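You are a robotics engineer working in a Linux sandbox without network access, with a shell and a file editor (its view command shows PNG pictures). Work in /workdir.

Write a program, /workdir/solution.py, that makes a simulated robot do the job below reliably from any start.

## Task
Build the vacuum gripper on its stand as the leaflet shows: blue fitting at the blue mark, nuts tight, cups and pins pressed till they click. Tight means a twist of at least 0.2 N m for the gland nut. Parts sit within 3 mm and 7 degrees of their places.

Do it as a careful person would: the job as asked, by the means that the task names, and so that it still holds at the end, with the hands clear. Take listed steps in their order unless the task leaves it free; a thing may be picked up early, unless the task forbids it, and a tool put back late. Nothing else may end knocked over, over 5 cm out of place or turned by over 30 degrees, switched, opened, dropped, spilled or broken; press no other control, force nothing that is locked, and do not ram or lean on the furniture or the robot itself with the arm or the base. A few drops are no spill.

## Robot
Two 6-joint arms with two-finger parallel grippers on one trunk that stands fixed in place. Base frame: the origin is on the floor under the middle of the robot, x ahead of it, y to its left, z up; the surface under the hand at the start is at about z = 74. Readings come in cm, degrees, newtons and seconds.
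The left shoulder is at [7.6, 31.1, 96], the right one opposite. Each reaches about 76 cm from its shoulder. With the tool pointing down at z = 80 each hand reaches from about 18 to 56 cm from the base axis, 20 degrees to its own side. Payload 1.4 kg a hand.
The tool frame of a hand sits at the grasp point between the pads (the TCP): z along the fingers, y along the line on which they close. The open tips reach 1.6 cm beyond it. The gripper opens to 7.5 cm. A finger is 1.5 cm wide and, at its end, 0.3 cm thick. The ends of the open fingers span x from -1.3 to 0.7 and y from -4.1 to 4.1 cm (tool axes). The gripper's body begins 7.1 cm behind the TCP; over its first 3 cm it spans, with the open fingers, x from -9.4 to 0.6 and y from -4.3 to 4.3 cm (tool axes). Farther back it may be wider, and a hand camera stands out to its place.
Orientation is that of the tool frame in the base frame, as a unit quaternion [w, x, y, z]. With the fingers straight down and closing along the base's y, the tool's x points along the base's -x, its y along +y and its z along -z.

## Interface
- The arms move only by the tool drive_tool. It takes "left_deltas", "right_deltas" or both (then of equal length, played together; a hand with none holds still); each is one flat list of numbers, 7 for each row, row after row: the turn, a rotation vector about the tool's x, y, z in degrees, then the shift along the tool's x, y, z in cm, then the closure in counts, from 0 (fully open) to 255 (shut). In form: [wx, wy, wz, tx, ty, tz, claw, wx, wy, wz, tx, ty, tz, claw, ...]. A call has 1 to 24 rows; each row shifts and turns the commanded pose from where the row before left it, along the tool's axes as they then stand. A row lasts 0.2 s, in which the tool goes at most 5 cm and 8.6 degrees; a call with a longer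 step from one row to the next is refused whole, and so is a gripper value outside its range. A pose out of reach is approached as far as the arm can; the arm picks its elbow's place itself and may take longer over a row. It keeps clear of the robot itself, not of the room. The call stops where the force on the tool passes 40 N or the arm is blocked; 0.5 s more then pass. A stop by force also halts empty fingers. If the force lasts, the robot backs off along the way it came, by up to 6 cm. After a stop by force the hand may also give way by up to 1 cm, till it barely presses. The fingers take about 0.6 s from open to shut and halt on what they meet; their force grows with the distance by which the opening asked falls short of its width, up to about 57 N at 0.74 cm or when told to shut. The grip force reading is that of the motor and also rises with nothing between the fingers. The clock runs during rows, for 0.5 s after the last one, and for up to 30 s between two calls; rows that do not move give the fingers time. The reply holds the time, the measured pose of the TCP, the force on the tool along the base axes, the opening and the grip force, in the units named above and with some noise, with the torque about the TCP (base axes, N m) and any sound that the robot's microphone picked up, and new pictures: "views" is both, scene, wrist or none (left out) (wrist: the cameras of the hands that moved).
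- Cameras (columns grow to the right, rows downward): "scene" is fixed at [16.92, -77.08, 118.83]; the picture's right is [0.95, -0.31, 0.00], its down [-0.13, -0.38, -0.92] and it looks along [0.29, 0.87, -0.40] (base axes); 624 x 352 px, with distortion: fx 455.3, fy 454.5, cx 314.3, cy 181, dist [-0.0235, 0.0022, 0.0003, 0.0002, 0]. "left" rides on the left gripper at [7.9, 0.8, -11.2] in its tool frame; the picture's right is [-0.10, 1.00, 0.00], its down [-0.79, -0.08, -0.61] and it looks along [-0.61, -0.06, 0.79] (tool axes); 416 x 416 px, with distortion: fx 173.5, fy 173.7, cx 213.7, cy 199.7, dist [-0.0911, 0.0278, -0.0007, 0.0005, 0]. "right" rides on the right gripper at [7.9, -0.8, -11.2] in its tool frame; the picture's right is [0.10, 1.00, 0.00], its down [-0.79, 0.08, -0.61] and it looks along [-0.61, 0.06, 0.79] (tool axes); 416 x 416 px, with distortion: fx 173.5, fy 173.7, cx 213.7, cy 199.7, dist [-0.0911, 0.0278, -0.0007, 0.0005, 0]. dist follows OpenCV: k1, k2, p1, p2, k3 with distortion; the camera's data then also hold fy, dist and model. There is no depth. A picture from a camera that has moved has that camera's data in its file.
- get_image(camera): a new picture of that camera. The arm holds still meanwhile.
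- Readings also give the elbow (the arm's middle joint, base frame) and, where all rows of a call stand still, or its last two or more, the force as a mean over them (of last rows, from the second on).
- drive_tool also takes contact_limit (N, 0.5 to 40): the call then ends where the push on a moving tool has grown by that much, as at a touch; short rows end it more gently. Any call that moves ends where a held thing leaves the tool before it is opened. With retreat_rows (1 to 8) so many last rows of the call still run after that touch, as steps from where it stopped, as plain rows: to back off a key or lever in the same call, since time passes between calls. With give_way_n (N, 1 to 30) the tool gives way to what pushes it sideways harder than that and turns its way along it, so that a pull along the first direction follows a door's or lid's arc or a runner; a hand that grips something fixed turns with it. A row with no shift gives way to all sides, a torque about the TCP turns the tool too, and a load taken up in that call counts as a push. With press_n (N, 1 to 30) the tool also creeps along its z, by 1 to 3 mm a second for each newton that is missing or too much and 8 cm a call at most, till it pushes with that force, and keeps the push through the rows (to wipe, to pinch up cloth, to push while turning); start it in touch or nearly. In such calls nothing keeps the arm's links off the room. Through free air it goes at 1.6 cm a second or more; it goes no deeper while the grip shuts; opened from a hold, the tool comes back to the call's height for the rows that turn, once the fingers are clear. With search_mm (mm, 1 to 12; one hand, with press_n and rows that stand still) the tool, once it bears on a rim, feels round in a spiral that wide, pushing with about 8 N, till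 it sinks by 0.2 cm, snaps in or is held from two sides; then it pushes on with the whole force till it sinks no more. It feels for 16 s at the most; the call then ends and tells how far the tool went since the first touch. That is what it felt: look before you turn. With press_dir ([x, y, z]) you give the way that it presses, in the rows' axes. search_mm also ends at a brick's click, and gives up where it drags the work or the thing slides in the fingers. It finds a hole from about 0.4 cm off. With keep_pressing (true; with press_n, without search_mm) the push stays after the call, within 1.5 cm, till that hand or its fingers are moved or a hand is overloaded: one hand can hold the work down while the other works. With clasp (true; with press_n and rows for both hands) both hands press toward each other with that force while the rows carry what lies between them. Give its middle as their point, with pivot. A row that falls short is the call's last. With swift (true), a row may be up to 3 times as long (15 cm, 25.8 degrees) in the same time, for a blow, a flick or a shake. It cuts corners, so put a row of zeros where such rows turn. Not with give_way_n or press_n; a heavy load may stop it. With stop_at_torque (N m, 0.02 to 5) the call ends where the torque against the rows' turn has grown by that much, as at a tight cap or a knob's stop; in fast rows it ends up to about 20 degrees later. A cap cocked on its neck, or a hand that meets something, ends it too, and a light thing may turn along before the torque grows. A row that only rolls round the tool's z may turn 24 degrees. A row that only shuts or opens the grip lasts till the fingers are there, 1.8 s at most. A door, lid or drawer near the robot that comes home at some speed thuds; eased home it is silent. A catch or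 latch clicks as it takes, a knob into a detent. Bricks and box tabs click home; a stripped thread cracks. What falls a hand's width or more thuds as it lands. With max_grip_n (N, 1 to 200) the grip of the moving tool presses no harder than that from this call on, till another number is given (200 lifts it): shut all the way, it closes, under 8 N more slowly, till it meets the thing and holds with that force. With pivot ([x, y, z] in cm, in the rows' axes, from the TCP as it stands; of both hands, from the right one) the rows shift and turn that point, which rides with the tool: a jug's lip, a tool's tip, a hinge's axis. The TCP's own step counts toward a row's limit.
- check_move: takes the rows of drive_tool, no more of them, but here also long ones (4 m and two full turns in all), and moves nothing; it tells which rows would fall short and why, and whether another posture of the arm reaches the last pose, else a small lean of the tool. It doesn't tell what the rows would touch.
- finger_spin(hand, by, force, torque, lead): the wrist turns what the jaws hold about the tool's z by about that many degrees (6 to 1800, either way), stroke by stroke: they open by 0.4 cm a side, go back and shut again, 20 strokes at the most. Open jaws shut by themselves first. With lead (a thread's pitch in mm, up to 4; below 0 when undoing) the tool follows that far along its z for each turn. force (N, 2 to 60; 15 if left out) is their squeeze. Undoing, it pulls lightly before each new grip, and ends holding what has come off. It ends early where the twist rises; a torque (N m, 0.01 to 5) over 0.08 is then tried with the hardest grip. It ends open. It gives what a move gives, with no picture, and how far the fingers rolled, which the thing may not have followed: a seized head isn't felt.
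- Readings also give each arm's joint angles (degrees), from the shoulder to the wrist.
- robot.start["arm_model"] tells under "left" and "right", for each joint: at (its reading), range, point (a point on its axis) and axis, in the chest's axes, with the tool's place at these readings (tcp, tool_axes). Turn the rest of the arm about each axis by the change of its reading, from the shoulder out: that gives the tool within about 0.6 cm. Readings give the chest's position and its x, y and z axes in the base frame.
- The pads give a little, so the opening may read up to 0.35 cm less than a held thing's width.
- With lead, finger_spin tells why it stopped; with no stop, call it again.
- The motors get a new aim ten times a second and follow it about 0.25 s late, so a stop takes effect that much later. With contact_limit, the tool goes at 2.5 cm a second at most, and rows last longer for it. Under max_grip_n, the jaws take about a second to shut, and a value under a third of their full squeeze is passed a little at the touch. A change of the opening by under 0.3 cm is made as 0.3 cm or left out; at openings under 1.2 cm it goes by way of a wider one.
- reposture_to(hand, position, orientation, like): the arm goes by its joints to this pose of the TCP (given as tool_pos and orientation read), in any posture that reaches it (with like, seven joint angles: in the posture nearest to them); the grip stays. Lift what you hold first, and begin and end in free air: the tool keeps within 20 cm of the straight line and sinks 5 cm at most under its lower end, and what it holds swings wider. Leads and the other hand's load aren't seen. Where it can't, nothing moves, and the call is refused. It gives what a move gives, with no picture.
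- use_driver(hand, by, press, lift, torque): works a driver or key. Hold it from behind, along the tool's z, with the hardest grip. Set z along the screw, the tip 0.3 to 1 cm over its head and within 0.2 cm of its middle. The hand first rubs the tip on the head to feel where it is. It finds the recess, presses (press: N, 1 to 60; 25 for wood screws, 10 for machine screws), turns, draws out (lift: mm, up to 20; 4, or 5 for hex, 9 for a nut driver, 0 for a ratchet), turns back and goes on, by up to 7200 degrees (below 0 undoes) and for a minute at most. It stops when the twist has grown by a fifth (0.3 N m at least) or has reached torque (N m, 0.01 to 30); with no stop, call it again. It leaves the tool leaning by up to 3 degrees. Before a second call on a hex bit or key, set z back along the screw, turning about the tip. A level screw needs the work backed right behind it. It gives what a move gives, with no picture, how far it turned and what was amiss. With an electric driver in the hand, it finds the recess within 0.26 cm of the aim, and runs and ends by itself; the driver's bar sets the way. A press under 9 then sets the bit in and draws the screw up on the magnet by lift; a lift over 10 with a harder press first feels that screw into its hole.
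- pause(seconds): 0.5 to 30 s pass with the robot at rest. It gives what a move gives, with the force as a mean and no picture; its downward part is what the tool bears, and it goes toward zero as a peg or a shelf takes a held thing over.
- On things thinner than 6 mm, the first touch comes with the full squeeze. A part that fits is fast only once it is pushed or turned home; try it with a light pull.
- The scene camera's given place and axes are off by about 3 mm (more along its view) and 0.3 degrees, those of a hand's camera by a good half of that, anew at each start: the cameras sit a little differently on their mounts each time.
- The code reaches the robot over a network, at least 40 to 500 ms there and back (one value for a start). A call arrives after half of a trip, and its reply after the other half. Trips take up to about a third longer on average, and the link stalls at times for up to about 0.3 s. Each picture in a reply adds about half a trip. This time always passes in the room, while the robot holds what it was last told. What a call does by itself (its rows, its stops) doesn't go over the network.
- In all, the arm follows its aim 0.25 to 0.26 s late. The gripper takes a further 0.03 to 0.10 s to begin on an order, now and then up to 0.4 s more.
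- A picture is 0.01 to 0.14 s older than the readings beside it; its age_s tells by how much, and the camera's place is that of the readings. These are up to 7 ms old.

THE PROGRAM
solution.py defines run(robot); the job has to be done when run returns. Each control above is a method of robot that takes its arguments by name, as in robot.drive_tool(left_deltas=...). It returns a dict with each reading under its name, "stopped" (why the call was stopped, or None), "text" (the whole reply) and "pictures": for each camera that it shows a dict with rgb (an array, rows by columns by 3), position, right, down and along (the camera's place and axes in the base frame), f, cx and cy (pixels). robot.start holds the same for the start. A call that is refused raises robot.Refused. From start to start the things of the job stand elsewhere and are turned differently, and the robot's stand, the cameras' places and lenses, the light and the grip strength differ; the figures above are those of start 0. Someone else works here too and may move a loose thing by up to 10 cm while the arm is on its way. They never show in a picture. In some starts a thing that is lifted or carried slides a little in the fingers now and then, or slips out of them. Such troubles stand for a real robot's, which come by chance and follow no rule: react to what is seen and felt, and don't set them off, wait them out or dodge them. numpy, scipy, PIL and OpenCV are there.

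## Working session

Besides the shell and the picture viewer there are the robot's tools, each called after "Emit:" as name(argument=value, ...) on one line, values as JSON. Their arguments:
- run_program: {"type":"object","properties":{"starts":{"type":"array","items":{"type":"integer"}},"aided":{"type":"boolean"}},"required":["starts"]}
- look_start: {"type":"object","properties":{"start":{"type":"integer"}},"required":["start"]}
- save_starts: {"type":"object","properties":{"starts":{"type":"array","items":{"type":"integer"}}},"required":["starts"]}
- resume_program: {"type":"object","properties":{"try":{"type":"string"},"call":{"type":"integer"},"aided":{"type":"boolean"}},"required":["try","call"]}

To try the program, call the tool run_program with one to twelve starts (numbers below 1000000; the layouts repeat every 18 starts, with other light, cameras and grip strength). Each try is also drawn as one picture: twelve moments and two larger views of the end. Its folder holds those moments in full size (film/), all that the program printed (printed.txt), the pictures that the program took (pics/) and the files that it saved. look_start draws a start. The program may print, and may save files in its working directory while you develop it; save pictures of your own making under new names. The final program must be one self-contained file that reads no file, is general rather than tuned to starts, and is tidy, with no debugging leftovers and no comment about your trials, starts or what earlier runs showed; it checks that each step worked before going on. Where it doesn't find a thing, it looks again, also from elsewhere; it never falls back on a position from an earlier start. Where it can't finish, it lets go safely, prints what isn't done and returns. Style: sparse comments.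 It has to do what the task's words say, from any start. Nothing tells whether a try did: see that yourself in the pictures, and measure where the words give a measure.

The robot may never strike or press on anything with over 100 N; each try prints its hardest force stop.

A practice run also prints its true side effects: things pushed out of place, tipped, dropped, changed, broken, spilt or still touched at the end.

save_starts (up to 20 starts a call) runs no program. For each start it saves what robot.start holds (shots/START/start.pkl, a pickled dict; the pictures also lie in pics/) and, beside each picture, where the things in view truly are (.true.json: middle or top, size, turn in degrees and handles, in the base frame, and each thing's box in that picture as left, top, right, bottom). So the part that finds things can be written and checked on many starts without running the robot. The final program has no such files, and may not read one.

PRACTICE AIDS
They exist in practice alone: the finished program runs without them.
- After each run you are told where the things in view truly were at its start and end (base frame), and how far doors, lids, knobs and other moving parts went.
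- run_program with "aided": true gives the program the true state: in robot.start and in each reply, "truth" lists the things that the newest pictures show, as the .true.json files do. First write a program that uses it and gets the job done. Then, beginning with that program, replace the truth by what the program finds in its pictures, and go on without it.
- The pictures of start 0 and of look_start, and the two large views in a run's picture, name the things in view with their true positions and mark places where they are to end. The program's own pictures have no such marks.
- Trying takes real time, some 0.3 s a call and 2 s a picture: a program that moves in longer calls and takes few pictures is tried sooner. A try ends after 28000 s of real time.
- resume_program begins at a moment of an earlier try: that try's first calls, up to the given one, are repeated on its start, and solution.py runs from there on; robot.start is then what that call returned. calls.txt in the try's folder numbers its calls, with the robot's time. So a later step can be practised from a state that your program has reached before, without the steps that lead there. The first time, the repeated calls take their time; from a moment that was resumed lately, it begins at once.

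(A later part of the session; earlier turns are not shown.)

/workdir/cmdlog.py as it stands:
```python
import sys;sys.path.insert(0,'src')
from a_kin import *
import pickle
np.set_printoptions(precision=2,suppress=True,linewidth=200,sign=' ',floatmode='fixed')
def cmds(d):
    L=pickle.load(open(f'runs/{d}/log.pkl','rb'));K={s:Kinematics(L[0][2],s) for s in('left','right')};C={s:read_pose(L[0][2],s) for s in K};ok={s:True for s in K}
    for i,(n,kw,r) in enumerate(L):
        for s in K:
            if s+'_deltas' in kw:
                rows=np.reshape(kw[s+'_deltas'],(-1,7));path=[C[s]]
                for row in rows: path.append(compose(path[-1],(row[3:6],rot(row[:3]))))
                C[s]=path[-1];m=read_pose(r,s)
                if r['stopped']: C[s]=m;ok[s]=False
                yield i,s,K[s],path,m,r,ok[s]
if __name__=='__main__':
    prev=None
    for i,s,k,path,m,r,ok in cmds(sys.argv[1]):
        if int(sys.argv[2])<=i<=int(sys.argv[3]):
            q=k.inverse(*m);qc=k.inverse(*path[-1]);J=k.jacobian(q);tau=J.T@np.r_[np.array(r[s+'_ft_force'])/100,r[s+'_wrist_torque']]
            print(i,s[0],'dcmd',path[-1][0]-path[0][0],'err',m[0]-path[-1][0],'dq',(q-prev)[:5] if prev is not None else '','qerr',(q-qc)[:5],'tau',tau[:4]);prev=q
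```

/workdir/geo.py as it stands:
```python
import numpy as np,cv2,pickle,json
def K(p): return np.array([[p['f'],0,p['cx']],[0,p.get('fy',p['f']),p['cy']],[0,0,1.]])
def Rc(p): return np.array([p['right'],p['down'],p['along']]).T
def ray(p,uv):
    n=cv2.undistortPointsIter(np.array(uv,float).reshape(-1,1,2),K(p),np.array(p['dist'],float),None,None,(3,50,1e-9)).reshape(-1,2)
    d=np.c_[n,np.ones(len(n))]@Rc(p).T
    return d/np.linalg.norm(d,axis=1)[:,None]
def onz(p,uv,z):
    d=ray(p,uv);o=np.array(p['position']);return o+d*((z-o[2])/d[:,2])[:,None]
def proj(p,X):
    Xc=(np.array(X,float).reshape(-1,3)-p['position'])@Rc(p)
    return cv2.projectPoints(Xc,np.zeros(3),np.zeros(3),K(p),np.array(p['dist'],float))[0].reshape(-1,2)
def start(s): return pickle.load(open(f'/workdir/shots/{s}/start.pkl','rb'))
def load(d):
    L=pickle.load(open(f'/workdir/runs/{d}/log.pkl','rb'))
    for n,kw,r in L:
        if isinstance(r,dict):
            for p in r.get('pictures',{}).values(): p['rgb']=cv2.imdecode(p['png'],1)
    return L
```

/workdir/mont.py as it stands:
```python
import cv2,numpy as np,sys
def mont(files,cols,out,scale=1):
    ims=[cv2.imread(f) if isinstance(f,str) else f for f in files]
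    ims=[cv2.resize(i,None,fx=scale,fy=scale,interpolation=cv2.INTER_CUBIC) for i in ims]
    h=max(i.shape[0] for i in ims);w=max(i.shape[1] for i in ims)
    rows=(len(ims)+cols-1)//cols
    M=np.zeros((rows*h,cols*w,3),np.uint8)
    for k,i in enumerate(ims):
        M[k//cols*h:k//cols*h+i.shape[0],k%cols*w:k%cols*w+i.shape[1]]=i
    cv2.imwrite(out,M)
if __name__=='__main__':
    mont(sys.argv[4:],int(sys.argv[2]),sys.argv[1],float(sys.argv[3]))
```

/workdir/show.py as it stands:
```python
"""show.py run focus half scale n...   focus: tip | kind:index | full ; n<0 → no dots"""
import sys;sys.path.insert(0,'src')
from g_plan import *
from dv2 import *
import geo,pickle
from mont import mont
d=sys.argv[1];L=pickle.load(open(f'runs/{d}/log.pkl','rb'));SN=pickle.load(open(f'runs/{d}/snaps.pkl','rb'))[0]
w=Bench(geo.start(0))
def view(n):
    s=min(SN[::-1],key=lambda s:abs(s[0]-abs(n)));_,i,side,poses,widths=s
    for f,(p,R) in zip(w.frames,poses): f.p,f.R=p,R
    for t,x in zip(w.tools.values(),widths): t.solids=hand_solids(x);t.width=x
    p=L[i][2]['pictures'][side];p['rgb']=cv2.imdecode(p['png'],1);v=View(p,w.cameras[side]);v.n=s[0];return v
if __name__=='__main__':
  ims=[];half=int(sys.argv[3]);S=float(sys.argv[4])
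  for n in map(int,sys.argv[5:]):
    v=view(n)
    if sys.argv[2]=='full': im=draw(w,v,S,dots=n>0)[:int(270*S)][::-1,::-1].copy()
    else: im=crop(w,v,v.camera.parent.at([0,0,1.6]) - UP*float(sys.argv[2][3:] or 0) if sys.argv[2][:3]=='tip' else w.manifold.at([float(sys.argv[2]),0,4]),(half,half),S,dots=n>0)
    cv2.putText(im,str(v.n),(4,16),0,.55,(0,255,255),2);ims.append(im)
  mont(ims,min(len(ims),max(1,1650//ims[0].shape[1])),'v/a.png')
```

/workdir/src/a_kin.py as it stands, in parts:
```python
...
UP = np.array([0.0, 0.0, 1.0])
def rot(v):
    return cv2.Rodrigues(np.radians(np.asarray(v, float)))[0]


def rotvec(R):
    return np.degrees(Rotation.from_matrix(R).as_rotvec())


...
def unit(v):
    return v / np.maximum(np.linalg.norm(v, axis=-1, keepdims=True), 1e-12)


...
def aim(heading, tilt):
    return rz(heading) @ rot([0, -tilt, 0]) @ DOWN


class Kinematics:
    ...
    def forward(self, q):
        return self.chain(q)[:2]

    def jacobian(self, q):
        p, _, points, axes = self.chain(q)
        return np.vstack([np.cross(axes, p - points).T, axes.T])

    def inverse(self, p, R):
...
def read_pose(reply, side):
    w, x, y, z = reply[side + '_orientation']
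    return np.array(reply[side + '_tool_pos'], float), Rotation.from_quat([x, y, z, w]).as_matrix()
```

```bash
cd /workdir && export OMP_NUM_THREADS=1; sed -i "s/^QUIET = .*/QUIET = ('__init__', 'use', 'hold', 'run', 'steer', 'misfit', 'carrying', 'reach', 'release')/" dev.py; sed -n '/^59 l/,$p' runs/009_start0/o.txt | grep -v '>> \(steer\|misfit\|carr\|reach\)' | cut -c1-170 | head -70; python show.py 009_start0 tip1 40 5 49 50 51 55 -49 -50 -51 -55; python - <<'E'
import pickle
L=pickle.load(open('runs/009_start0/log.pkl','rb'))
for i in (36,41,49,50,51,52,53,54,55): print(i,[(t['name'][-6:],t['centre'],t['tilt']) for t in L[i][2]['truth'] if t['name'][-4:] in('lter','rack')])
E
```

```text
59 l 2r filter[9.15 -.07 3.04][-.0 -.2] F[1 -2 3] T0.00 w0.00/43   
60 l 3r press_n=10 search_=3 filter[9.21 .07 1.89][-3.6 -3.0] F[-0 1 10] T0.10 w0.00/43  {'the left tool went since the first touch': [0.03, 0.0, -0.07]} 
    look [.13 -.15 .32] s96/70 b96/30 m76/143 filter[9.38 .20 2.22][-4.1 -3.2]0/0
    look [-.00 -.00 .00] s93/70 b97/30 m79/143 filter[9.38 .20 2.22][-4.1 -3.2]0/0
>> release left filter 2.0 @61 215s
62 l 2r filter[9.39 .22 2.31][-3.9 -3.1] F[-5 4 4] T-0.05 w0.00/43   
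63 l 1r [46.15 -6.51 81.19] F[0 -1 9] T-0.06 w0.46/0   
64 l 6r [45.17 -5.46 84.57] F[1 -1 -4] T0.01 w1.99/0   
    look [-.04 .08 -.13] s93/63 b98/27 m13/147 filter[9.23 .00 .70][-.0 -.0]0/0
>> fit stem 3.08 @64 232s
>> pick left stem 0 20 @64 232s
65 l 18r [53.95 34.26 82.72] F[0 1 3] T0.05 w2.81/0   
    look [.01 .07 -.05] r98/86 filter[9.23 -.00 .70][-.0 -.0]0/0
66 l 5r [54.27 33.93 79.33] F[2 0 2] T0.05 w2.81/0   
    look [-.03 .04 -.04] r97/87 filter[9.23 .00 .70][-.0 -.0]0/0
67 l 3r [54.31 33.84 78.88] F[-2 0 2] T0.03 w2.81/0   
68 l 2r [54.27 33.98 78.42] F[-0 -1 3] T0.05 w2.81/0   
69 l 2r [54.29 33.95 78.36] F[-7 -0 2] T0.06 w0.68/56   
70 l 5r stem[-31.46 8.62 .93][-.1 -.3] F[2 0 -4] T0.05 w0.68/57   ~[.0 .3 -.1]y-102 t0
    look [-.02 -.02 -.10] r98/87 stem[-31.44 8.59 .82][-.1 -.4]61/6
71 l 17r stem[3.21 .07 5.50][.1 -.1] F[-5 5 0] T-0.07 w0.68/56   ~[-.1 .2 .1]y-122 t0
    look [-.07 -.10 .01] s92/80 b98/28 m11/159 stem[3.32 -.04 5.50][-.0 .4]71/7
>> feed left stem . 1.1 0.3 @71 256s
72 l 3r stem[2.93 -.04 4.01][-.0 .2] F[7 -6 -1] T0.04 w0.68/57   ~[-.2 .3 -.1]y-122 t0
73 l 2r stem[3.13 .02 3.65][-.3 -.2] F[6 -5 6] T0.00 w0.68/57   ~[-.3 .4 .0]y-122 t0
    look [.09 .11 .01] s94/91 b98/23 m9/181 stem[3.01 .12 3.65][-.2 -.3]75/7
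74 l 3r stem[3.11 .17 3.55][-.3 -.5] F[-6 5 7] T0.05 w0.68/56   ~[-.2 .3 .1]y-122 t1
75 l 2r stem[3.16 .17 3.47][-.5 -.6] F[3 -2 12] T0.06 w0.68/56   ~[-.2 .4 .2]y-122 t1
    look [.11 .01 .11] s88/88 b97/23 m10/183 stem[3.16 .28 3.58][-.5 -.7]74/7
77 l 2r stem[3.21 .32 3.63][-.7 -.9] F[-4 5 5] T0.06 w0.68/56   ~[-.1 .3 .0]y-122 t1
78 l 2r stem[3.22 .32 3.57][-.8 -1.0] F[-4 4 10] T0.05 w0.68/57   ~[-.1 .3 .1]y-122 t1
    look [.02 .03 .01] s90/87 b98/23 m10/183 stem[3.18 .34 3.59][-.6 -1.0]72/6
80 l 2r stem[3.26 .29 3.61][-.5 -1.1] F[-0 2 9] T0.01 w0.68/57   ~[-.2 .4 .0]y-122 t1
    look [.07 .07 .01] s93/87 b98/23 m11/184 stem[3.19 .37 3.62][-.4 -1.2]73/6
82 l 19r stem[3.10 .47 3.59][-.1 -1.4] F[-6 5 7] T-0.02 w0.68/57   ~[-.1 .3 .1]y-122 t2
83 l 2r stem[3.24 .36 3.54][-.2 -1.5] F[4 -1 13] T0.02 w0.68/56   ~[-.2 .4 .1]y-122 t2
    look [.04 .00 .05] s93/85 b98/23 m9/184 stem[3.24 .41 3.59][-.2 -1.6]73/6
85 l 2r stem[3.22 .37 3.58][-.4 -1.8] F[3 -0 12] T0.05 w0.68/56   ~[-.2 .4 .1]y-122 t2
    look [.03 -.01 .03] s93/85 b98/23 m9/181 stem[3.23 .41 3.61][-.4 -1.8]71/6
87 l 2r stem[3.23 .31 3.59][-.4 -2.0] F[6 -2 10] T-0.01 w0.68/56   ~[-.2 .4 .1]y-122 t2
    look [.06 .02 .03] s89/86 b98/23 m9/184 stem[3.21 .38 3.62][-.4 -2.2]73/6
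89 l 19r stem[3.17 .38 3.62][.0 -2.2] F[-3 4 7] T0.05 w0.68/57   ~[-.1 .3 .0]y-122 t2
90 l 2r stem[3.20 .33 3.55][-.1 -2.3] F[4 -1 14] T-0.04 w0.68/57   ~[-.2 .4 .1]y-122 t3
    look [.04 -.02 .05] s92/86 b97/23 m9/180 stem[3.22 .37 3.61][-.1 -2.4]73/6
92 l 2r stem[3.18 .33 3.57][-.0 -2.3] F[-2 3 10] T0.00 w0.68/57   ~[-.2 .4 .1]y-122 t3
    look [.05 -.04 .04] s94/86 b96/23 m9/180 stem[3.23 .39 3.61][-.1 -2.4]78/6
94 l 2r stem[3.16 .22 3.58][-.1 -2.4] F[6 -2 13] T-0.01 w0.68/56   ~[-.2 .5 .1]y-122 t3
!! fit Unfinished a stem does not go in @94
Traceback (most recent call last):
  File "solution.py", line 1299, in run
    try: _run(rec)
         ~~~~^^^^^
  File "solution.py", line 1226, in run
    Job(robot).run()
    ~~~~~~~~~~~~~~^^
  File "solution.py", line 1219, in run
    self.fit(kind, x)
    ~~~~~~~~^^^^^^^^^
  File "solution.py", line 1290, in g
    try: return f(j, *a, **k)
                ~^^^^^^^^^^^^
  File "solution.py", line 1202, in fit
    raise Unfinished(f'a {kind} does not go in')
<run_path>.Unfinished: a stem does not go in

END 312s manifold[-.03 -.01 2.58][-.0 -.0 .2] filter[3.08 -.00 .70][.0 .0] filter[9.23 -.00 .70][.0 .0]
36 [('filter', [46.4, 35.9, 76.4], 0), ('filter', [45.5, 32.0, 76.4], 0), ('filter', [44.7, 28.1, 76.4], 0), ('filter', [43.8, 24.2, 76.4], 0)]
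41 [('filter', [46.5, -0.7, 82.6], 0), ('filter', [45.5, 32.0, 76.4], 0), ('filter', [44.7, 28.1, 76.4], 0), ('filter', [43.8, 24.2, 76.4], 0)]
49 [('filter', [46.8, -0.6, 77.8], 0), ('filter', [45.5, 32.0, 76.4], 0), ('filter', [44.7, 28.1, 76.4], 0), ('filter', [43.8, 24.2, 76.4], 0)]
50 [('filter', [46.8, -0.6, 77.8], 0), ('filter', [47.0, 27.3, 76.4], 1), ('filter', [44.7, 28.1, 76.4], 0), ('filter', [43.8, 24.2, 76.4], 0)]
51 [('filter', [46.8, -0.6, 77.8], 0), ('filter', [47.7, 25.1, 76.4], 0), ('filter', [44.7, 28.1, 76.4], 0), ('filter', [43.8, 24.2, 76.4], 0)]
52 [('filter', [46.8, -0.6, 77.8], 0), ('filter', [47.7, 25.1, 76.4], 0), ('filter', [44.7, 28.1, 76.4], 0), ('filter', [43.8, 24.2, 76.4], 0)]
53 [('filter', [46.8, -0.6, 77.8], 0), ('filter', [47.7, 25.1, 76.4], 0), ('filter', [44.7, 28.1, 76.4], 0), ('filter', [43.8, 24.2, 76.4], 0)]
54 [('filter', [46.8, -0.6, 77.8], 0), ('filter', [47.7, 25.1, 76.4], 0), ('filter', [44.7, 28.1, 76.4], 0), ('filter', [43.8, 24.2, 76.4], 0)]
55 [('filter', [46.8, -0.6, 77.8], 0), ('filter', [47.7, 25.1, 76.4], 0), ('filter', [44.7, 28.1, 76.4], 0), ('filter', [43.8, 24.2, 76.4], 0)]
```

View /workdir/v/a.png

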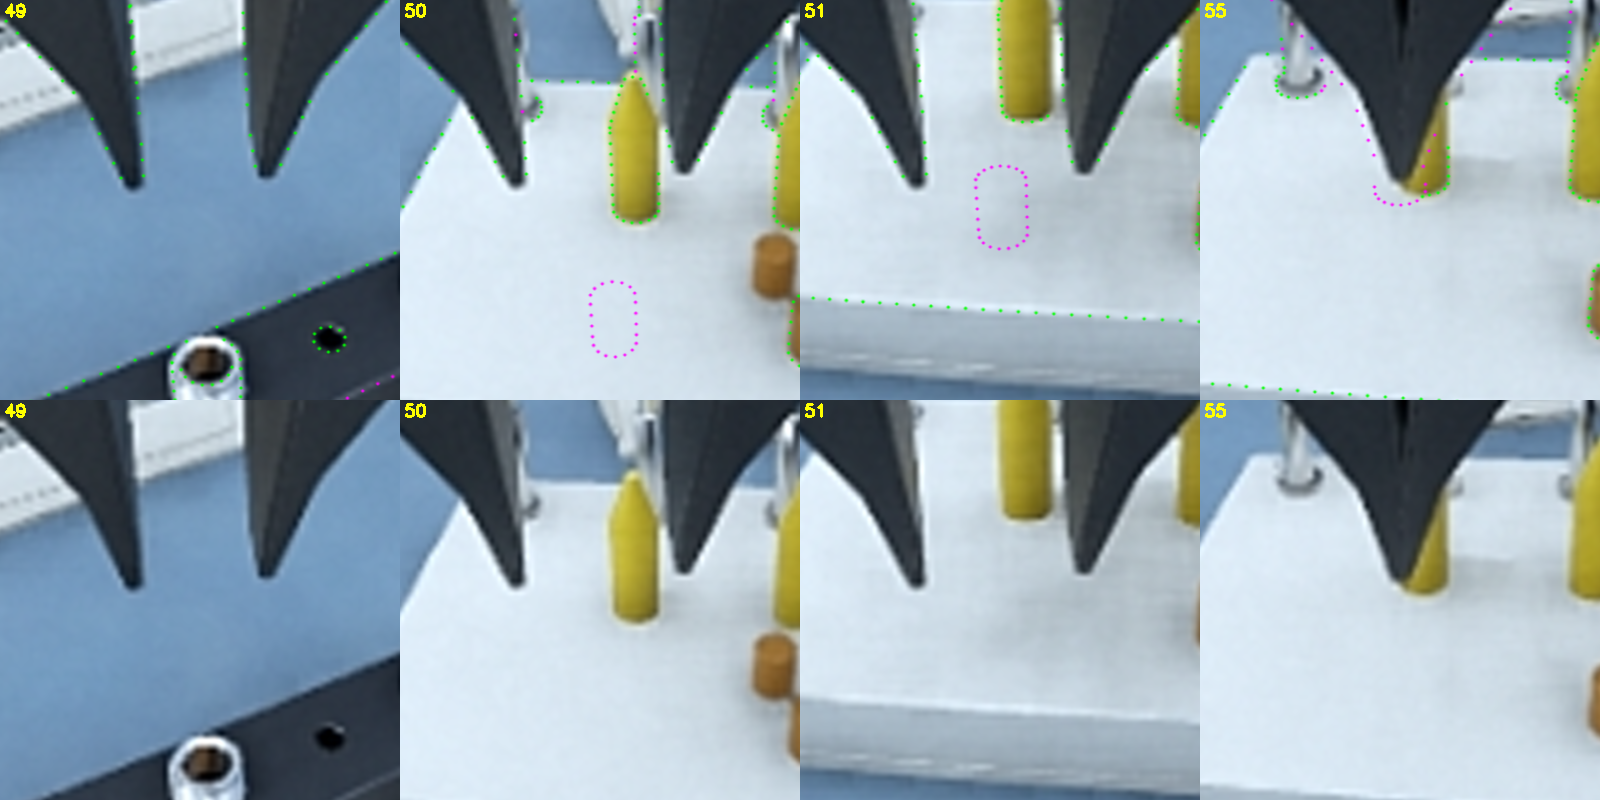

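```bash
cd /workdir && export OMP_NUM_THREADS=1 && cat > t3.py <<'E'
from cmdlog import *
prev={}
for i,s,k,path,m,r,ok in cmds(sys.argv[1]):
    q=k.inverse(*m);qc=k.inverse(*path[-1]);q0=k.inverse(*path[0]);J=k.jacobian(q);F=np.array(r[s+'_ft_force'])
    if s in prev and int(sys.argv[2])<=i<=int(sys.argv[3]): print(i,s[0],'dqc',(qc-q0)[:5],'lag',(qc-q)[:5],'tau',-(J[:3].T@F/100)[:5],F.round(0).astype(int),r[s+'_wrist_torque'])
    prev[s]=q
E
python t3.py 009_start0 17 34;python t3.py 009_start0 71 85; sed -n 1,60p exp_arm.py | grep -n 'press\|contact' ; cat runs/005_start0/printed.txt | cut -c1-200 | head -60
```

```text
17 l dqc [-4.86  6.96 -1.09 -6.09  0.09] lag [-0.10 -0.02  0.27 -1.06 -0.75] tau [-0.21 -0.63 -0.35 -0.01  0.02] [ 0  0 -1] [0.06, 0.08, -0.04]
18 l dqc [-0.14  1.16  0.94 -3.39 -2.42] lag [-0.12 -0.28  0.49 -1.40 -1.63] tau [-0.81 -1.67 -2.46 -1.58  0.12] [-6  2 -1] [0.18, 0.02, 0.04]
19 l dqc [ 0.09  0.38  0.22 -0.80 -0.13] lag [-0.05 -0.01 -0.17 -0.78 -1.61] tau [-0.01 -0.69  0.50  0.84 -0.06] [ 3 -2 -3] [0.15, 0.04, 0.01]
20 l dqc [-0.08  0.33  0.18 -0.60 -0.04] lag [ 0.03 -0.12  0.17 -0.49 -1.31] tau [-0.10 -1.42 -1.57 -0.83 -0.10] [-3  2 -2] [0.13, -0.02, -0.05]
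21 l dqc [ 0.05  0.14  0.40 -0.17  0.64] lag [ 0.12  0.04  0.20 -0.32 -0.67] tau [-0.62 -0.82 -2.28 -1.82  0.14] [-7  3  1] [0.32, -0.12, 0.09]
22 l dqc [ 0.09  0.19  0.33 -0.24  0.09] lag [-0.03  0.38  0.15 -0.18 -0.65] tau [ 0.50  3.75  3.88  1.92  0.18] [ 7 -3  5] [0.53, -0.14, -0.04]
23 l dqc [-0.11  0.22  0.28 -0.24  0.10] lag [-0.02  0.75 -0.06  0.07 -0.62] tau [ 0.39  5.32  4.36  1.60  0.37] [ 5 -2  9] [0.58, -0.18, -0.07]
25 l dqc [-0.03 -0.45  0.12  1.21 -0.17] lag [-0.06  0.25  0.28  0.85 -0.75] tau [ 0.35  2.65  2.10  0.73  0.13] [ 3 -1  5] [0.36, -0.21, -0.1]
26 l dqc [ 0.00  0.57  0.31 -1.01  0.11] lag [-0.05  0.70  0.54 -0.00 -0.64] tau [-0.48  3.32  0.15 -1.50  0.49] [-6  3 10] [0.29, -0.31, -0.07]
28 l dqc [-0.03 -0.52  0.15  1.16 -0.10] lag [-0.03  0.44  0.37  1.22 -0.74] tau [-0.19  4.88  4.35  1.81  0.52] [ 6 -4  8] [0.57, -0.24, -0.14]
30 l dqc [ 0.04 -0.02  0.00 -0.00 -0.04] lag [-0.05 -0.28  0.44  1.05 -0.58] tau [-0.43 -2.62 -3.56 -2.16 -0.10] [-8  4 -2] [0.05, -0.09, -0.1]
31 l dqc [ 0.02  0.71  0.20 -1.35  0.23] lag [ 0.05  0.24  0.38  0.33 -0.17] tau [-0.14  0.77 -1.17 -1.51  0.13] [-6  3  4] [0.07, -0.12, -0.02]
32 l dqc [ 0.04 -0.58 -0.36 -0.40 -0.84] lag [-0.04 -0.10 -0.09  0.11 -1.15] tau [ 0.18 -0.79 -0.19  0.20 -0.14] [ 1  0 -2] [0.2, -0.1, -0.03]
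33 l dqc [ 0.00  0.00  0.00  0.00  0.00] lag [-0.03 -0.14 -0.05  0.12 -0.53] tau [ 0.11  0.02  0.81  0.77 -0.04] [ 3 -2 -1] [0.05, -0.04, -0.02]
34 l dqc [-0.16 -3.43 -3.79  7.29 -0.00] lag [ 0.07 -0.18 -0.42  0.91 -0.41] tau [-0.18 -1.29 -0.49  0.19 -0.07] [ 1 -1 -3] [0.04, -0.04, 0.07]
71 l dqc [ 40.91   7.19 -22.81  16.32   7.16] lag [  0.41   5.25 -14.14   8.51   0.31] tau [ 0.43 -0.52 -1.82 -1.68 -0.14] [-5  5  0] [0.03, 0.09, -0.07]
72 l dqc [-0.19 -1.27  4.85 -4.34  0.21] lag [  0.57   4.28 -13.29   8.22   0.49] tau [-0.35  0.44  2.39  2.26  0.13] [ 7 -6 -1] [-0.01, 0.06, 0.04]
73 l dqc [ 0.13  0.54  0.81 -1.10 -0.16] lag [  0.48   4.79 -13.38   8.56   0.30] tau [-0.14  3.83  4.05  2.16  0.01] [ 6 -5  6] [0.03, 0.13, 0.0]
74 l dqc [ 0.12  0.10  0.95 -0.99 -0.31] lag [  0.53   4.76 -12.50   7.94   0.02] tau [ 0.24  2.32 -0.38 -1.60 -0.12] [-6  5  7] [0.02, 0.1, 0.05]
75 l dqc [ 0.05  0.01  0.64 -0.47 -0.16] lag [  0.53   4.94 -12.36   8.04  -0.15] tau [ 0.02  6.62  4.87  1.56 -0.08] [ 3 -2 12] [0.02, 0.18, 0.06]
77 l dqc [ 0.09 -0.54  0.17  1.13 -0.20] lag [  0.63   4.61 -12.53   9.61  -0.21] tau [ 0.58  1.70 -0.36 -1.25 -0.22] [-4  5  5] [0.0, -0.04, 0.06]
78 l dqc [ 0.07  0.05  0.79 -1.15 -0.02] lag [  0.70   4.80 -12.11   8.86  -0.17] tau [ 0.36  3.96  1.00 -1.01 -0.17] [-4  4 10] [-0.06, 0.02, 0.05]
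80 l dqc [ 0.10 -0.33  0.26  1.19 -0.06] lag [  0.64   4.47 -11.77   9.95  -0.49] tau [ 0.55  4.32  2.33  0.16 -0.24] [ 0  2  9] [-0.02, -0.04, 0.01]
82 l dqc [-0.03  0.00 -0.00  0.01  0.49] lag [  0.59   4.40 -11.74  10.08  -0.41] tau [ 0.32  2.26 -0.45 -1.61 -0.16] [-6  5  7] [-0.02, -0.03, -0.02]
83 l dqc [ 0.20 -0.06  0.80 -1.10 -0.59] lag [  0.60   4.49 -11.35   9.38  -0.97] tau [ 0.77  6.94  5.04  1.57 -0.35] [ 4 -1 13] [0.0, 0.05, 0.02]
85 l dqc [ 0.08 -0.30  0.35  1.28 -0.08] lag [  0.69   4.58 -11.75  11.30  -1.07] tau [ 0.63  6.02  4.16  1.14 -0.29] [  3   0  12] [-0.01, -0.03, 0.05]
2:np.set_printoptions(precision=2, suppress=True, linewidth=200)
left go [36. 28. 73.] err [ 0.06 -0.04  2.63] [-0.05  0.41 -0.47] stopped in row 13 (left hand): the force on the tool changed by as much as was asked; the commanded pose now lies on the row's line, a
left go [36. 28. 73.] err [0.08 0.06 2.66] [-0.08  0.3  -0.24] None
left go [36. 28. 76.] err [0.2  0.09 2.52] [-0.21 -0.06 -0.14] None
```

```bash
cd /workdir && cat > exp_c.py <<'E'


def run(robot):
    import pickle
    K = {s: Kinematics(robot.start, s) for s in ('left', 'right')}
    C = {s: read_pose(robot.start, s) for s in K}
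    log = []
    def go(goals, n, hold=0, tag=''):
        kw = {}
        for s in K:
            a, b = C[s], goals[s]
            path = [(a[0] + (b[0] - a[0]) * t, a[1] @ rot(rotvec(a[1].T @ b[1]) * t)) for t in np.linspace(0, 1, n + 1)]
            kw[s + '_deltas'] = [float(x) for u, v in zip(path, path[1:]) for x in (*rotvec(u[1].T @ v[1]), *(u[1].T @ (v[0] - u[0])), 255)] + [0, 0, 0, 0, 0, 0, 255.] * hold
            C[s] = b
        r = robot.drive_tool(**kw)
        log.append((tag, dict(C), {k: v for k, v in r.items() if k not in ('truth', 'pictures')}))
        pickle.dump((K['left'].at, log), open('c.pkl', 'wb'))
        return r
    G = {'left': (np.array([50., 47, 86]), aim(20, 20)), 'right': (np.array([56., -41, 86]), aim(-10, 20))}
    go(G, 14)
    r = go({s: (G[s][0] - UP * 8, G[s][1]) for s in K}, 6)
    for i in range(14):
        todo = {s: r[s + '_ft_force'][2] < 7 for s in K}
        if not any(todo.values()): break
        r = go({s: (C[s][0] - UP * .4 * todo[s], C[s][1]) for s in K}, 2, tag='down')
    Q = {s: K[s].inverse(*C[s]) for s in K}
    rng = np.random.default_rng(1)
    for i in range(50):
        fz = rng.uniform(0, 18) if i > 3 else 4 * i + 4
        F = np.r_[rng.uniform(-1, 1, 2) * .25 * (fz + 5) * (i > 10), -fz]
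        r = go({s: K[s].forward(Q[s] + np.array([.2, .2, .25, .9, .9, 0]) * (K[s].jacobian(Q[s])[:3].T @ F / 100)) for s in K}, 3, tag='press')
        if r['stopped']: break
    go({s: (C[s][0] + UP * 8, C[s][1]) for s in K}, 6)
E
cat src/a_kin.py exp_c.py > solution.py
```

```text
(no output)
```

Emit:
run_program(starts=[0,18,36], aided=true)

```text
start 0: the program ran to its end; ended at 82 s after 60 calls; force stops 0; side effects: none; picture: runs/010_start0/film.png
truly, at the start (base frame, cm): gripper manifold middle [31.5, 8.1, 75.5], turned 91.0 degrees; bronze filter middle [46.4, 35.9, 76.4], turned -102.0 degrees; cup stem middle [55.2, 34.0, 77.3], turned -102.0 degrees; bronze filter middle [45.5, 32.0, 76.4], turned -102.0 degrees; cup stem middle [54.3, 30.1, 77.3], turned -102.0 degrees; bronze filter middle [44.7, 28.1, 76.4], turned -102.0 degrees; cup stem middle [53.5, 26.2, 77.3], turned -102.0 degrees; bronze filter middle [43.8, 24.2, 76.4], turned -102.0 degrees; cup stem middle [52.6, 22.3, 77.3], turned -102.0 degrees; gland nut middle [44.3, -16.4, 75.5], turned -104.0 degrees; suction cup middle [49.9, -17.8, 75.8], turned -104.0 degrees; gland nut middle [43.1, -21.0, 75.5], turned -104.0 degrees; suction cup middle [48.7, -22.5, 75.8], turned -104.0 degrees; gland nut middle [41.9, -25.7, 75.5], turned -104.0 degrees; suction cup middle [47.6, -27.1, 75.8], turned -104.0 degrees; gland nut middle [40.8, -30.3, 75.5], turned -104.0 degrees
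truly, at the end (base frame, cm): gripper manifold middle [31.5, 8.1, 75.5], turned 91.0 degrees; cup stem middle [55.2, 34.0, 77.3], turned -102.0 degrees; cup stem middle [54.3, 30.1, 77.3], turned -102.0 degrees; cup stem middle [53.5, 26.2, 77.3], turned -102.0 degrees; cup stem middle [52.6, 22.3, 77.3], turned -102.0 degrees; gland nut middle [44.3, -16.4, 75.5], turned -104.0 degrees; suction cup middle [49.9, -17.8, 75.8], turned -104.0 degrees; gland nut middle [43.1, -21.0, 75.5], turned -104.0 degrees; suction cup middle [48.7, -22.5, 75.8], turned -104.0 degrees; gland nut middle [41.9, -25.7, 75.5], turned -104.0 degrees; suction cup middle [47.6, -27.1, 75.8], turned -104.0 degrees; gland nut middle [40.8, -30.3, 75.5], turned -104.0 degrees; suction cup middle [46.4, -31.8, 75.8], turned -104.0 degrees; centring pin middle [49.9, 31.0, 77.1], turned -102.0 degrees; centring pin middle [49.1, 27.1, 77.1], turned -102.0 degrees; yellow plug middle [43.8, 54.2, 74.6], turned 177.0 degrees

start 18: the program ran to its end; ended at 83 s after 60 calls; force stops 0; side effects: none; picture: runs/010_start18/film.png
truly, at the start (base frame, cm): gripper manifold middle [31.5, 8.2, 75.5], turned 91.0 degrees; bronze filter middle [46.4, 35.9, 76.4], turned -102.0 degrees; cup stem middle [55.2, 34.0, 77.3], turned -102.0 degrees; bronze filter middle [45.5, 32.0, 76.4], turned -102.0 degrees; cup stem middle [54.3, 30.1, 77.3], turned -102.0 degrees; bronze filter middle [44.7, 28.1, 76.4], turned -102.0 degrees; cup stem middle [53.4, 26.2, 77.3], turned -102.0 degrees; bronze filter middle [43.8, 24.2, 76.4], turned -102.0 degrees; cup stem middle [52.6, 22.3, 77.3], turned -102.0 degrees; gland nut middle [44.3, -16.4, 75.5], turned -104.0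 degrees; suction cup middle [49.9, -17.8, 75.8], turned -104.0 degrees; gland nut middle [43.1, -21.0, 75.5], turned -104.0 degrees; suction cup middle [48.8, -22.4, 75.8], turned -104.0 degrees; gland nut middle [42.0, -25.7, 75.5], turned -104.0 degrees; suction cup middle [47.6, -27.1, 75.8], turned -104.0 degrees; gland nut middle [40.8, -30.3, 75.5], turned -104.0 degrees
truly, at the end (base frame, cm): gripper manifold middle [31.5, 8.2, 75.5], turned 91.0 degrees; cup stem middle [55.2, 34.0, 77.3], turned -102.0 degrees; cup stem middle [54.3, 30.1, 77.3], turned -102.0 degrees; bronze filter middle [44.7, 28.1, 76.4], turned -102.0 degrees; cup stem middle [53.4, 26.2, 77.3], turned -102.0 degrees; bronze filter middle [43.8, 24.2, 76.4], turned -102.0 degrees; cup stem middle [52.6, 22.3, 77.3], turned -102.0 degrees; gland nut middle [44.3, -16.4, 75.5], turned -104.0 degrees; suction cup middle [49.9, -17.8, 75.8], turned -104.0 degrees; gland nut middle [43.1, -21.0, 75.5], turned -104.0 degrees; suction cup middle [48.8, -22.4, 75.8], turned -104.0 degrees; gland nut middle [42.0, -25.7, 75.5], turned -104.0 degrees; suction cup middle [47.6, -27.1, 75.8], turned -104.0 degrees; gland nut middle [40.8, -30.3, 75.5], turned -104.0 degrees; suction cup middle [46.4, -31.7, 75.8], turned -104.0 degrees; centring pin middle [49.9, 31.1, 77.1], turned -102.0 degrees

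start 36: the program ran to its end; ended at 74 s after 60 calls; force stops 0; side effects: none; picture: runs/010_start36/film.png
truly, at the start (base frame, cm): gripper manifold middle [31.5, 8.2, 75.5], turned 91.0 degrees; bronze filter middle [46.4, 35.9, 76.4], turned -102.0 degrees; cup stem middle [55.2, 34.0, 77.3], turned -102.0 degrees; bronze filter middle [45.5, 32.0, 76.4], turned -102.0 degrees; cup stem middle [54.3, 30.1, 77.3], turned -102.0 degrees; bronze filter middle [44.7, 28.1, 76.4], turned -102.0 degrees; cup stem middle [53.4, 26.2, 77.3], turned -102.0 degrees; bronze filter middle [43.8, 24.2, 76.4], turned -102.0 degrees; cup stem middle [52.6, 22.3, 77.3], turned -102.0 degrees; gland nut middle [44.3, -16.4, 75.5], turned -104.0 degrees; suction cup middle [49.9, -17.8, 75.8], turned -104.0 degrees; gland nut middle [43.1, -21.0, 75.5], turned -104.0 degrees; suction cup middle [48.8, -22.4, 75.8], turned -104.0 degrees; gland nut middle [42.0, -25.7, 75.5], turned -104.0 degrees; suction cup middle [47.6, -27.1, 75.8], turned -104.0 degrees; gland nut middle [40.8, -30.3, 75.5], turned -104.0 degrees
truly, at the end (base frame, cm): gripper manifold middle [31.5, 8.2, 75.5], turned 91.0 degrees; cup stem middle [55.2, 34.0, 77.3], turned -102.0 degrees; cup stem middle [54.3, 30.1, 77.3], turned -102.0 degrees; bronze filter middle [44.7, 28.1, 76.4], turned -102.0 degrees; cup stem middle [53.4, 26.2, 77.3], turned -102.0 degrees; bronze filter middle [43.8, 24.2, 76.4], turned -102.0 degrees; cup stem middle [52.6, 22.3, 77.3], turned -102.0 degrees; gland nut middle [44.3, -16.4, 75.5], turned -104.0 degrees; suction cup middle [49.9, -17.8, 75.8], turned -104.0 degrees; gland nut middle [43.1, -21.0, 75.5], turned -104.0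 degrees; suction cup middle [48.8, -22.4, 75.8], turned -104.0 degrees; gland nut middle [42.0, -25.7, 75.5], turned -104.0 degrees; suction cup middle [47.6, -27.1, 75.8], turned -104.0 degrees; gland nut middle [40.8, -30.3, 75.5], turned -104.0 degrees; suction cup middle [46.4, -31.7, 75.8], turned -104.0 degrees; centring pin middle [49.9, 31.1, 77.1], turned -102.0 degrees
```

```bash
cd /workdir && export OMP_NUM_THREADS=1 && cat > t5.py <<'E'
import sys;sys.path.insert(0,'src')
from a_kin import *
import pickle,geo
np.set_printoptions(precision=2,suppress=True,linewidth=200,sign=' ',floatmode='fixed')
st=geo.start(0)
for d in (0,18,36):
  _,L=pickle.load(open(f'runs/010_start{d}/c.pkl','rb'))
  for s in ('left','right'):
    k=Kinematics(st,s);R=[]
    for tag,C,r in L:
        m=read_pose(r,s);q=k.inverse(*m);qc=k.inverse(*C[s]);J=k.jacobian(q);F=np.array(r[s+'_ft_force']);T=np.array(r[s+'_wrist_torque'])
        o=unit(np.r_[m[0][:2]-k.base,0]);B=np.array([o,np.cross(UP,o),UP])
        if tag: R.append((tag,qc-q,-(J[:3].T@F/100+J[3:].T@T),B@F,B@m[0],B@C[s][0],B@T))
    p0=[x for x in R if x[0]=='press'][0][4]
    if d==0 and s=='right':
        for x in R[:24]: print(x[0],'lag',x[1][:5],'tau',x[2][:5],'F',x[3].round().astype(int),'p',x[4]-p0,'c',x[5]-p0)
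    lag,tau,F,p,c,T=(np.array([x[i] for x in R if x[0]=='press']) for i in range(1,7))
    print(d,s,'1/k',np.array([1/np.polyfit(lag[:,j],tau[:,j],1)[0] for j in range(5)]),'corr',np.array([np.corrcoef(lag[:,j],tau[:,j])[0,1] for j in range(5)]),'meanF',F.mean(0),'dz/dF %.3f'%np.polyfit(F[:,2],p[:,2],1)[0],'dcz/dF %.3f'%(1/np.polyfit(c[:,2],F[:,2],1)[0]),'Fr/Fz %.2f'%np.polyfit(F[:,2],F[:,0],1)[0])
E
python t5.py
```

```text
0 left 1/k [ 0.60  0.16  2.22  3.22  3.05] corr [ 0.34  0.95  0.07  0.35  0.72] meanF [-3.76  0.27 22.60] dz/dF -0.028 dcz/dF -0.095 Fr/Fz -0.00
down lag [-0.09  0.21  0.06 -0.57 -0.49] tau [ 0.10 -0.33 -1.68 -1.52 -0.08] F [-6  0  2] p [-0.02 -0.03  2.17] c [ 0.12 -0.01  2.00]
down lag [-0.04  0.33  0.14 -0.54 -0.45] tau [-0.15  1.48  0.90  0.15  0.01] F [ 1  0  3] p [ 0.10 -0.02  1.91] c [ 0.14  0.03  1.60]
down lag [-0.02  0.47 -0.08 -0.46 -0.44] tau [ 0.35  1.13  0.68  0.11 -0.20] F [ 0 -1  2] p [ 0.06 -0.02  1.53] c [ 0.15  0.06  1.20]
down lag [-0.01  0.44 -0.14 -0.37 -0.57] tau [ 0.12  0.56 -0.03 -0.32 -0.13] F [-1  0  2] p [ 0.09 -0.01  1.09] c [ 0.17  0.11  0.80]
down lag [-0.02  0.47 -0.11 -0.44 -0.44] tau [ 0.37  1.03  0.31 -0.19 -0.16] F [-1 -1  3] p [ 0.06 -0.02  0.72] c [ 0.15  0.06  0.40]
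down lag [-0.07  0.37 -0.23 -0.33 -0.47] tau [ 0.57  0.46 -1.40 -1.56 -0.22] F [-7 -1  4] p [-0.02 -0.02  0.19] c [ 0.13  0.01 -0.00]
down lag [-0.00  0.63  0.07 -1.00 -0.47] tau [ 0.24  3.41  1.25 -0.38 -0.09] F [-2  0  8] p [ 0.01 -0.01  0.10] c [ 0.16  0.09 -0.40]
press lag [ 0.04  0.99  0.16 -0.64 -0.45] tau [ 0.17  5.63  1.98 -0.66 -0.11] F [-4  0 14] p [ 0.00  0.00  0.00] c [-0.19  0.13 -0.88]
press lag [-0.06  1.49 -0.06  0.01 -0.45] tau [ 0.34  7.68  2.76 -0.77 -0.15] F [-6 -1 18] p [-0.10 -0.02 -0.11] c [-0.61  0.02 -1.34]
press lag [-0.04  1.60  0.53 -0.12 -0.35] tau [ 0.18  9.81  3.75 -0.78 -0.13] F [-7  0 23] p [-0.13 -0.02 -0.22] c [-1.00  0.01 -1.81]
press lag [-0.08  1.91  0.51  0.04 -0.42] tau [-0.29 12.16  6.13  0.40  0.06] F [-2  1 26] p [-0.34 -0.03 -0.42] c [-1.40 -0.02 -2.26]
press lag [-0.03  1.30  0.67 -0.52 -0.38] tau [ 0.15  8.93  3.25 -0.87 -0.06] F [-7  0 21] p [-0.12 -0.02 -0.19] c [-0.79  0.02 -1.56]
press lag [-0.02  1.27  0.72 -0.58 -0.38] tau [ 0.61  8.66  2.95 -1.03 -0.19] F [-7 -1 21] p [-0.10 -0.02 -0.17] c [-0.77  0.03 -1.54]
press lag [-0.08  0.88  0.65 -0.99 -0.38] tau [ 0.02  8.07  4.61  0.75  0.06] F [  1   0  16] p [-0.09 -0.03 -0.06] c [-0.39 -0.03 -1.05]
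press lag [-0.03  1.19  0.40 -0.54 -0.35] tau [ 0.28  7.72  3.57 -0.08 -0.10] F [-2 -1 17] p [-0.09 -0.02 -0.10] c [-0.54  0.02 -1.26]
press lag [-0.06  1.64  0.71 -0.17 -0.37] tau [ 0.23 10.81  4.30 -0.69 -0.05] F [-7  0 25] p [-0.17 -0.03 -0.28] c [-1.15 -0.00 -1.98]
press lag [-0.07  1.77  1.09 -0.30 -0.32] tau [ 0.31 12.56  5.76 -0.08 -0.07] F [-4 -1 28] p [-0.34 -0.03 -0.49] c [-1.56 -0.04 -2.45]
press lag [-0.04  1.23  0.80 -0.62 -0.38] tau [-0.07  8.75  3.07 -0.98  0.07] F [-7  0 21] p [-0.09 -0.02 -0.17] c [-0.78  0.02 -1.55]
press lag [-0.15  1.91  0.67 -0.33  0.27] tau [-0.43 12.48  5.81 -0.03  0.12] F [-4  1 28] p [-0.18  0.05 -0.44] c [-1.19 -0.20 -2.33]
press lag [-0.04  1.22  0.92 -1.23 -0.61] tau [ 1.12 11.08  5.93  0.68 -0.29] F [ 0 -2 23] p [-0.16 -0.05 -0.16] c [-0.66  0.06 -1.54]
press lag [-0.15  1.84  1.18  0.76 -0.34] tau [  0.06  13.93   7.54   0.96   0.03] F [  0   0  29] p [-0.46 -0.02 -0.62] c [-2.23 -0.09 -2.71]
press lag [-0.02  1.27  0.86  0.04 -0.41] tau [ 0.42 10.16  5.39  0.58 -0.09] F [ 0 -1 21] p [-0.12 -0.02 -0.17] c [-1.13  0.05 -1.64]
press lag [-0.15  1.62  0.96 -0.63 -0.14] tau [-0.18 11.41  4.81 -0.48  0.15] F [-6  0 26] p [-0.07  0.01 -0.30] c [-1.01 -0.11 -2.06]
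press lag [-0.02  1.73  0.79 -0.26 -0.41] tau [-0.12 12.06  6.11  0.43  0.00] F [-2  0 26] p [-0.24 -0.02 -0.36] c [-1.27  0.05 -2.15]
0 right 1/k [ 0.30  0.17  1.02  1.95  2.72] corr [ 0.53  0.91  0.16  0.42  0.77] meanF [-3.49 -0.43 21.04] dz/dF -0.027 dcz/dF -0.106 Fr/Fz 0.09
18 left 1/k [ 0.47  0.16  1.59  2.30  4.53] corr [ 0.42  0.94  0.11  0.48  0.56] meanF [-4.21  0.19 22.11] dz/dF -0.025 dcz/dF -0.095 Fr/Fz -0.02
18 right 1/k [ 0.27  0.17  4.44  2.41  3.78] corr [ 0.64  0.91  0.04  0.34  0.68] meanF [-3.09 -0.34 21.20] dz/dF -0.027 dcz/dF -0.105 Fr/Fz -0.03
36 left 1/k [ 1.70  0.16  3.54  2.02  4.73] corr [ 0.15  0.91  0.04  0.47  0.53] meanF [-3.89  0.26 22.13] dz/dF -0.027 dcz/dF -0.095 Fr/Fz 0.04
36 right 1/k [ 0.42  0.17 -0.75  1.57  4.24] corr [ 0.45  0.94 -0.20  0.50  0.64] meanF [-3.21 -0.31 20.98] dz/dF -0.026 dcz/dF -0.105 Fr/Fz 0.08
```

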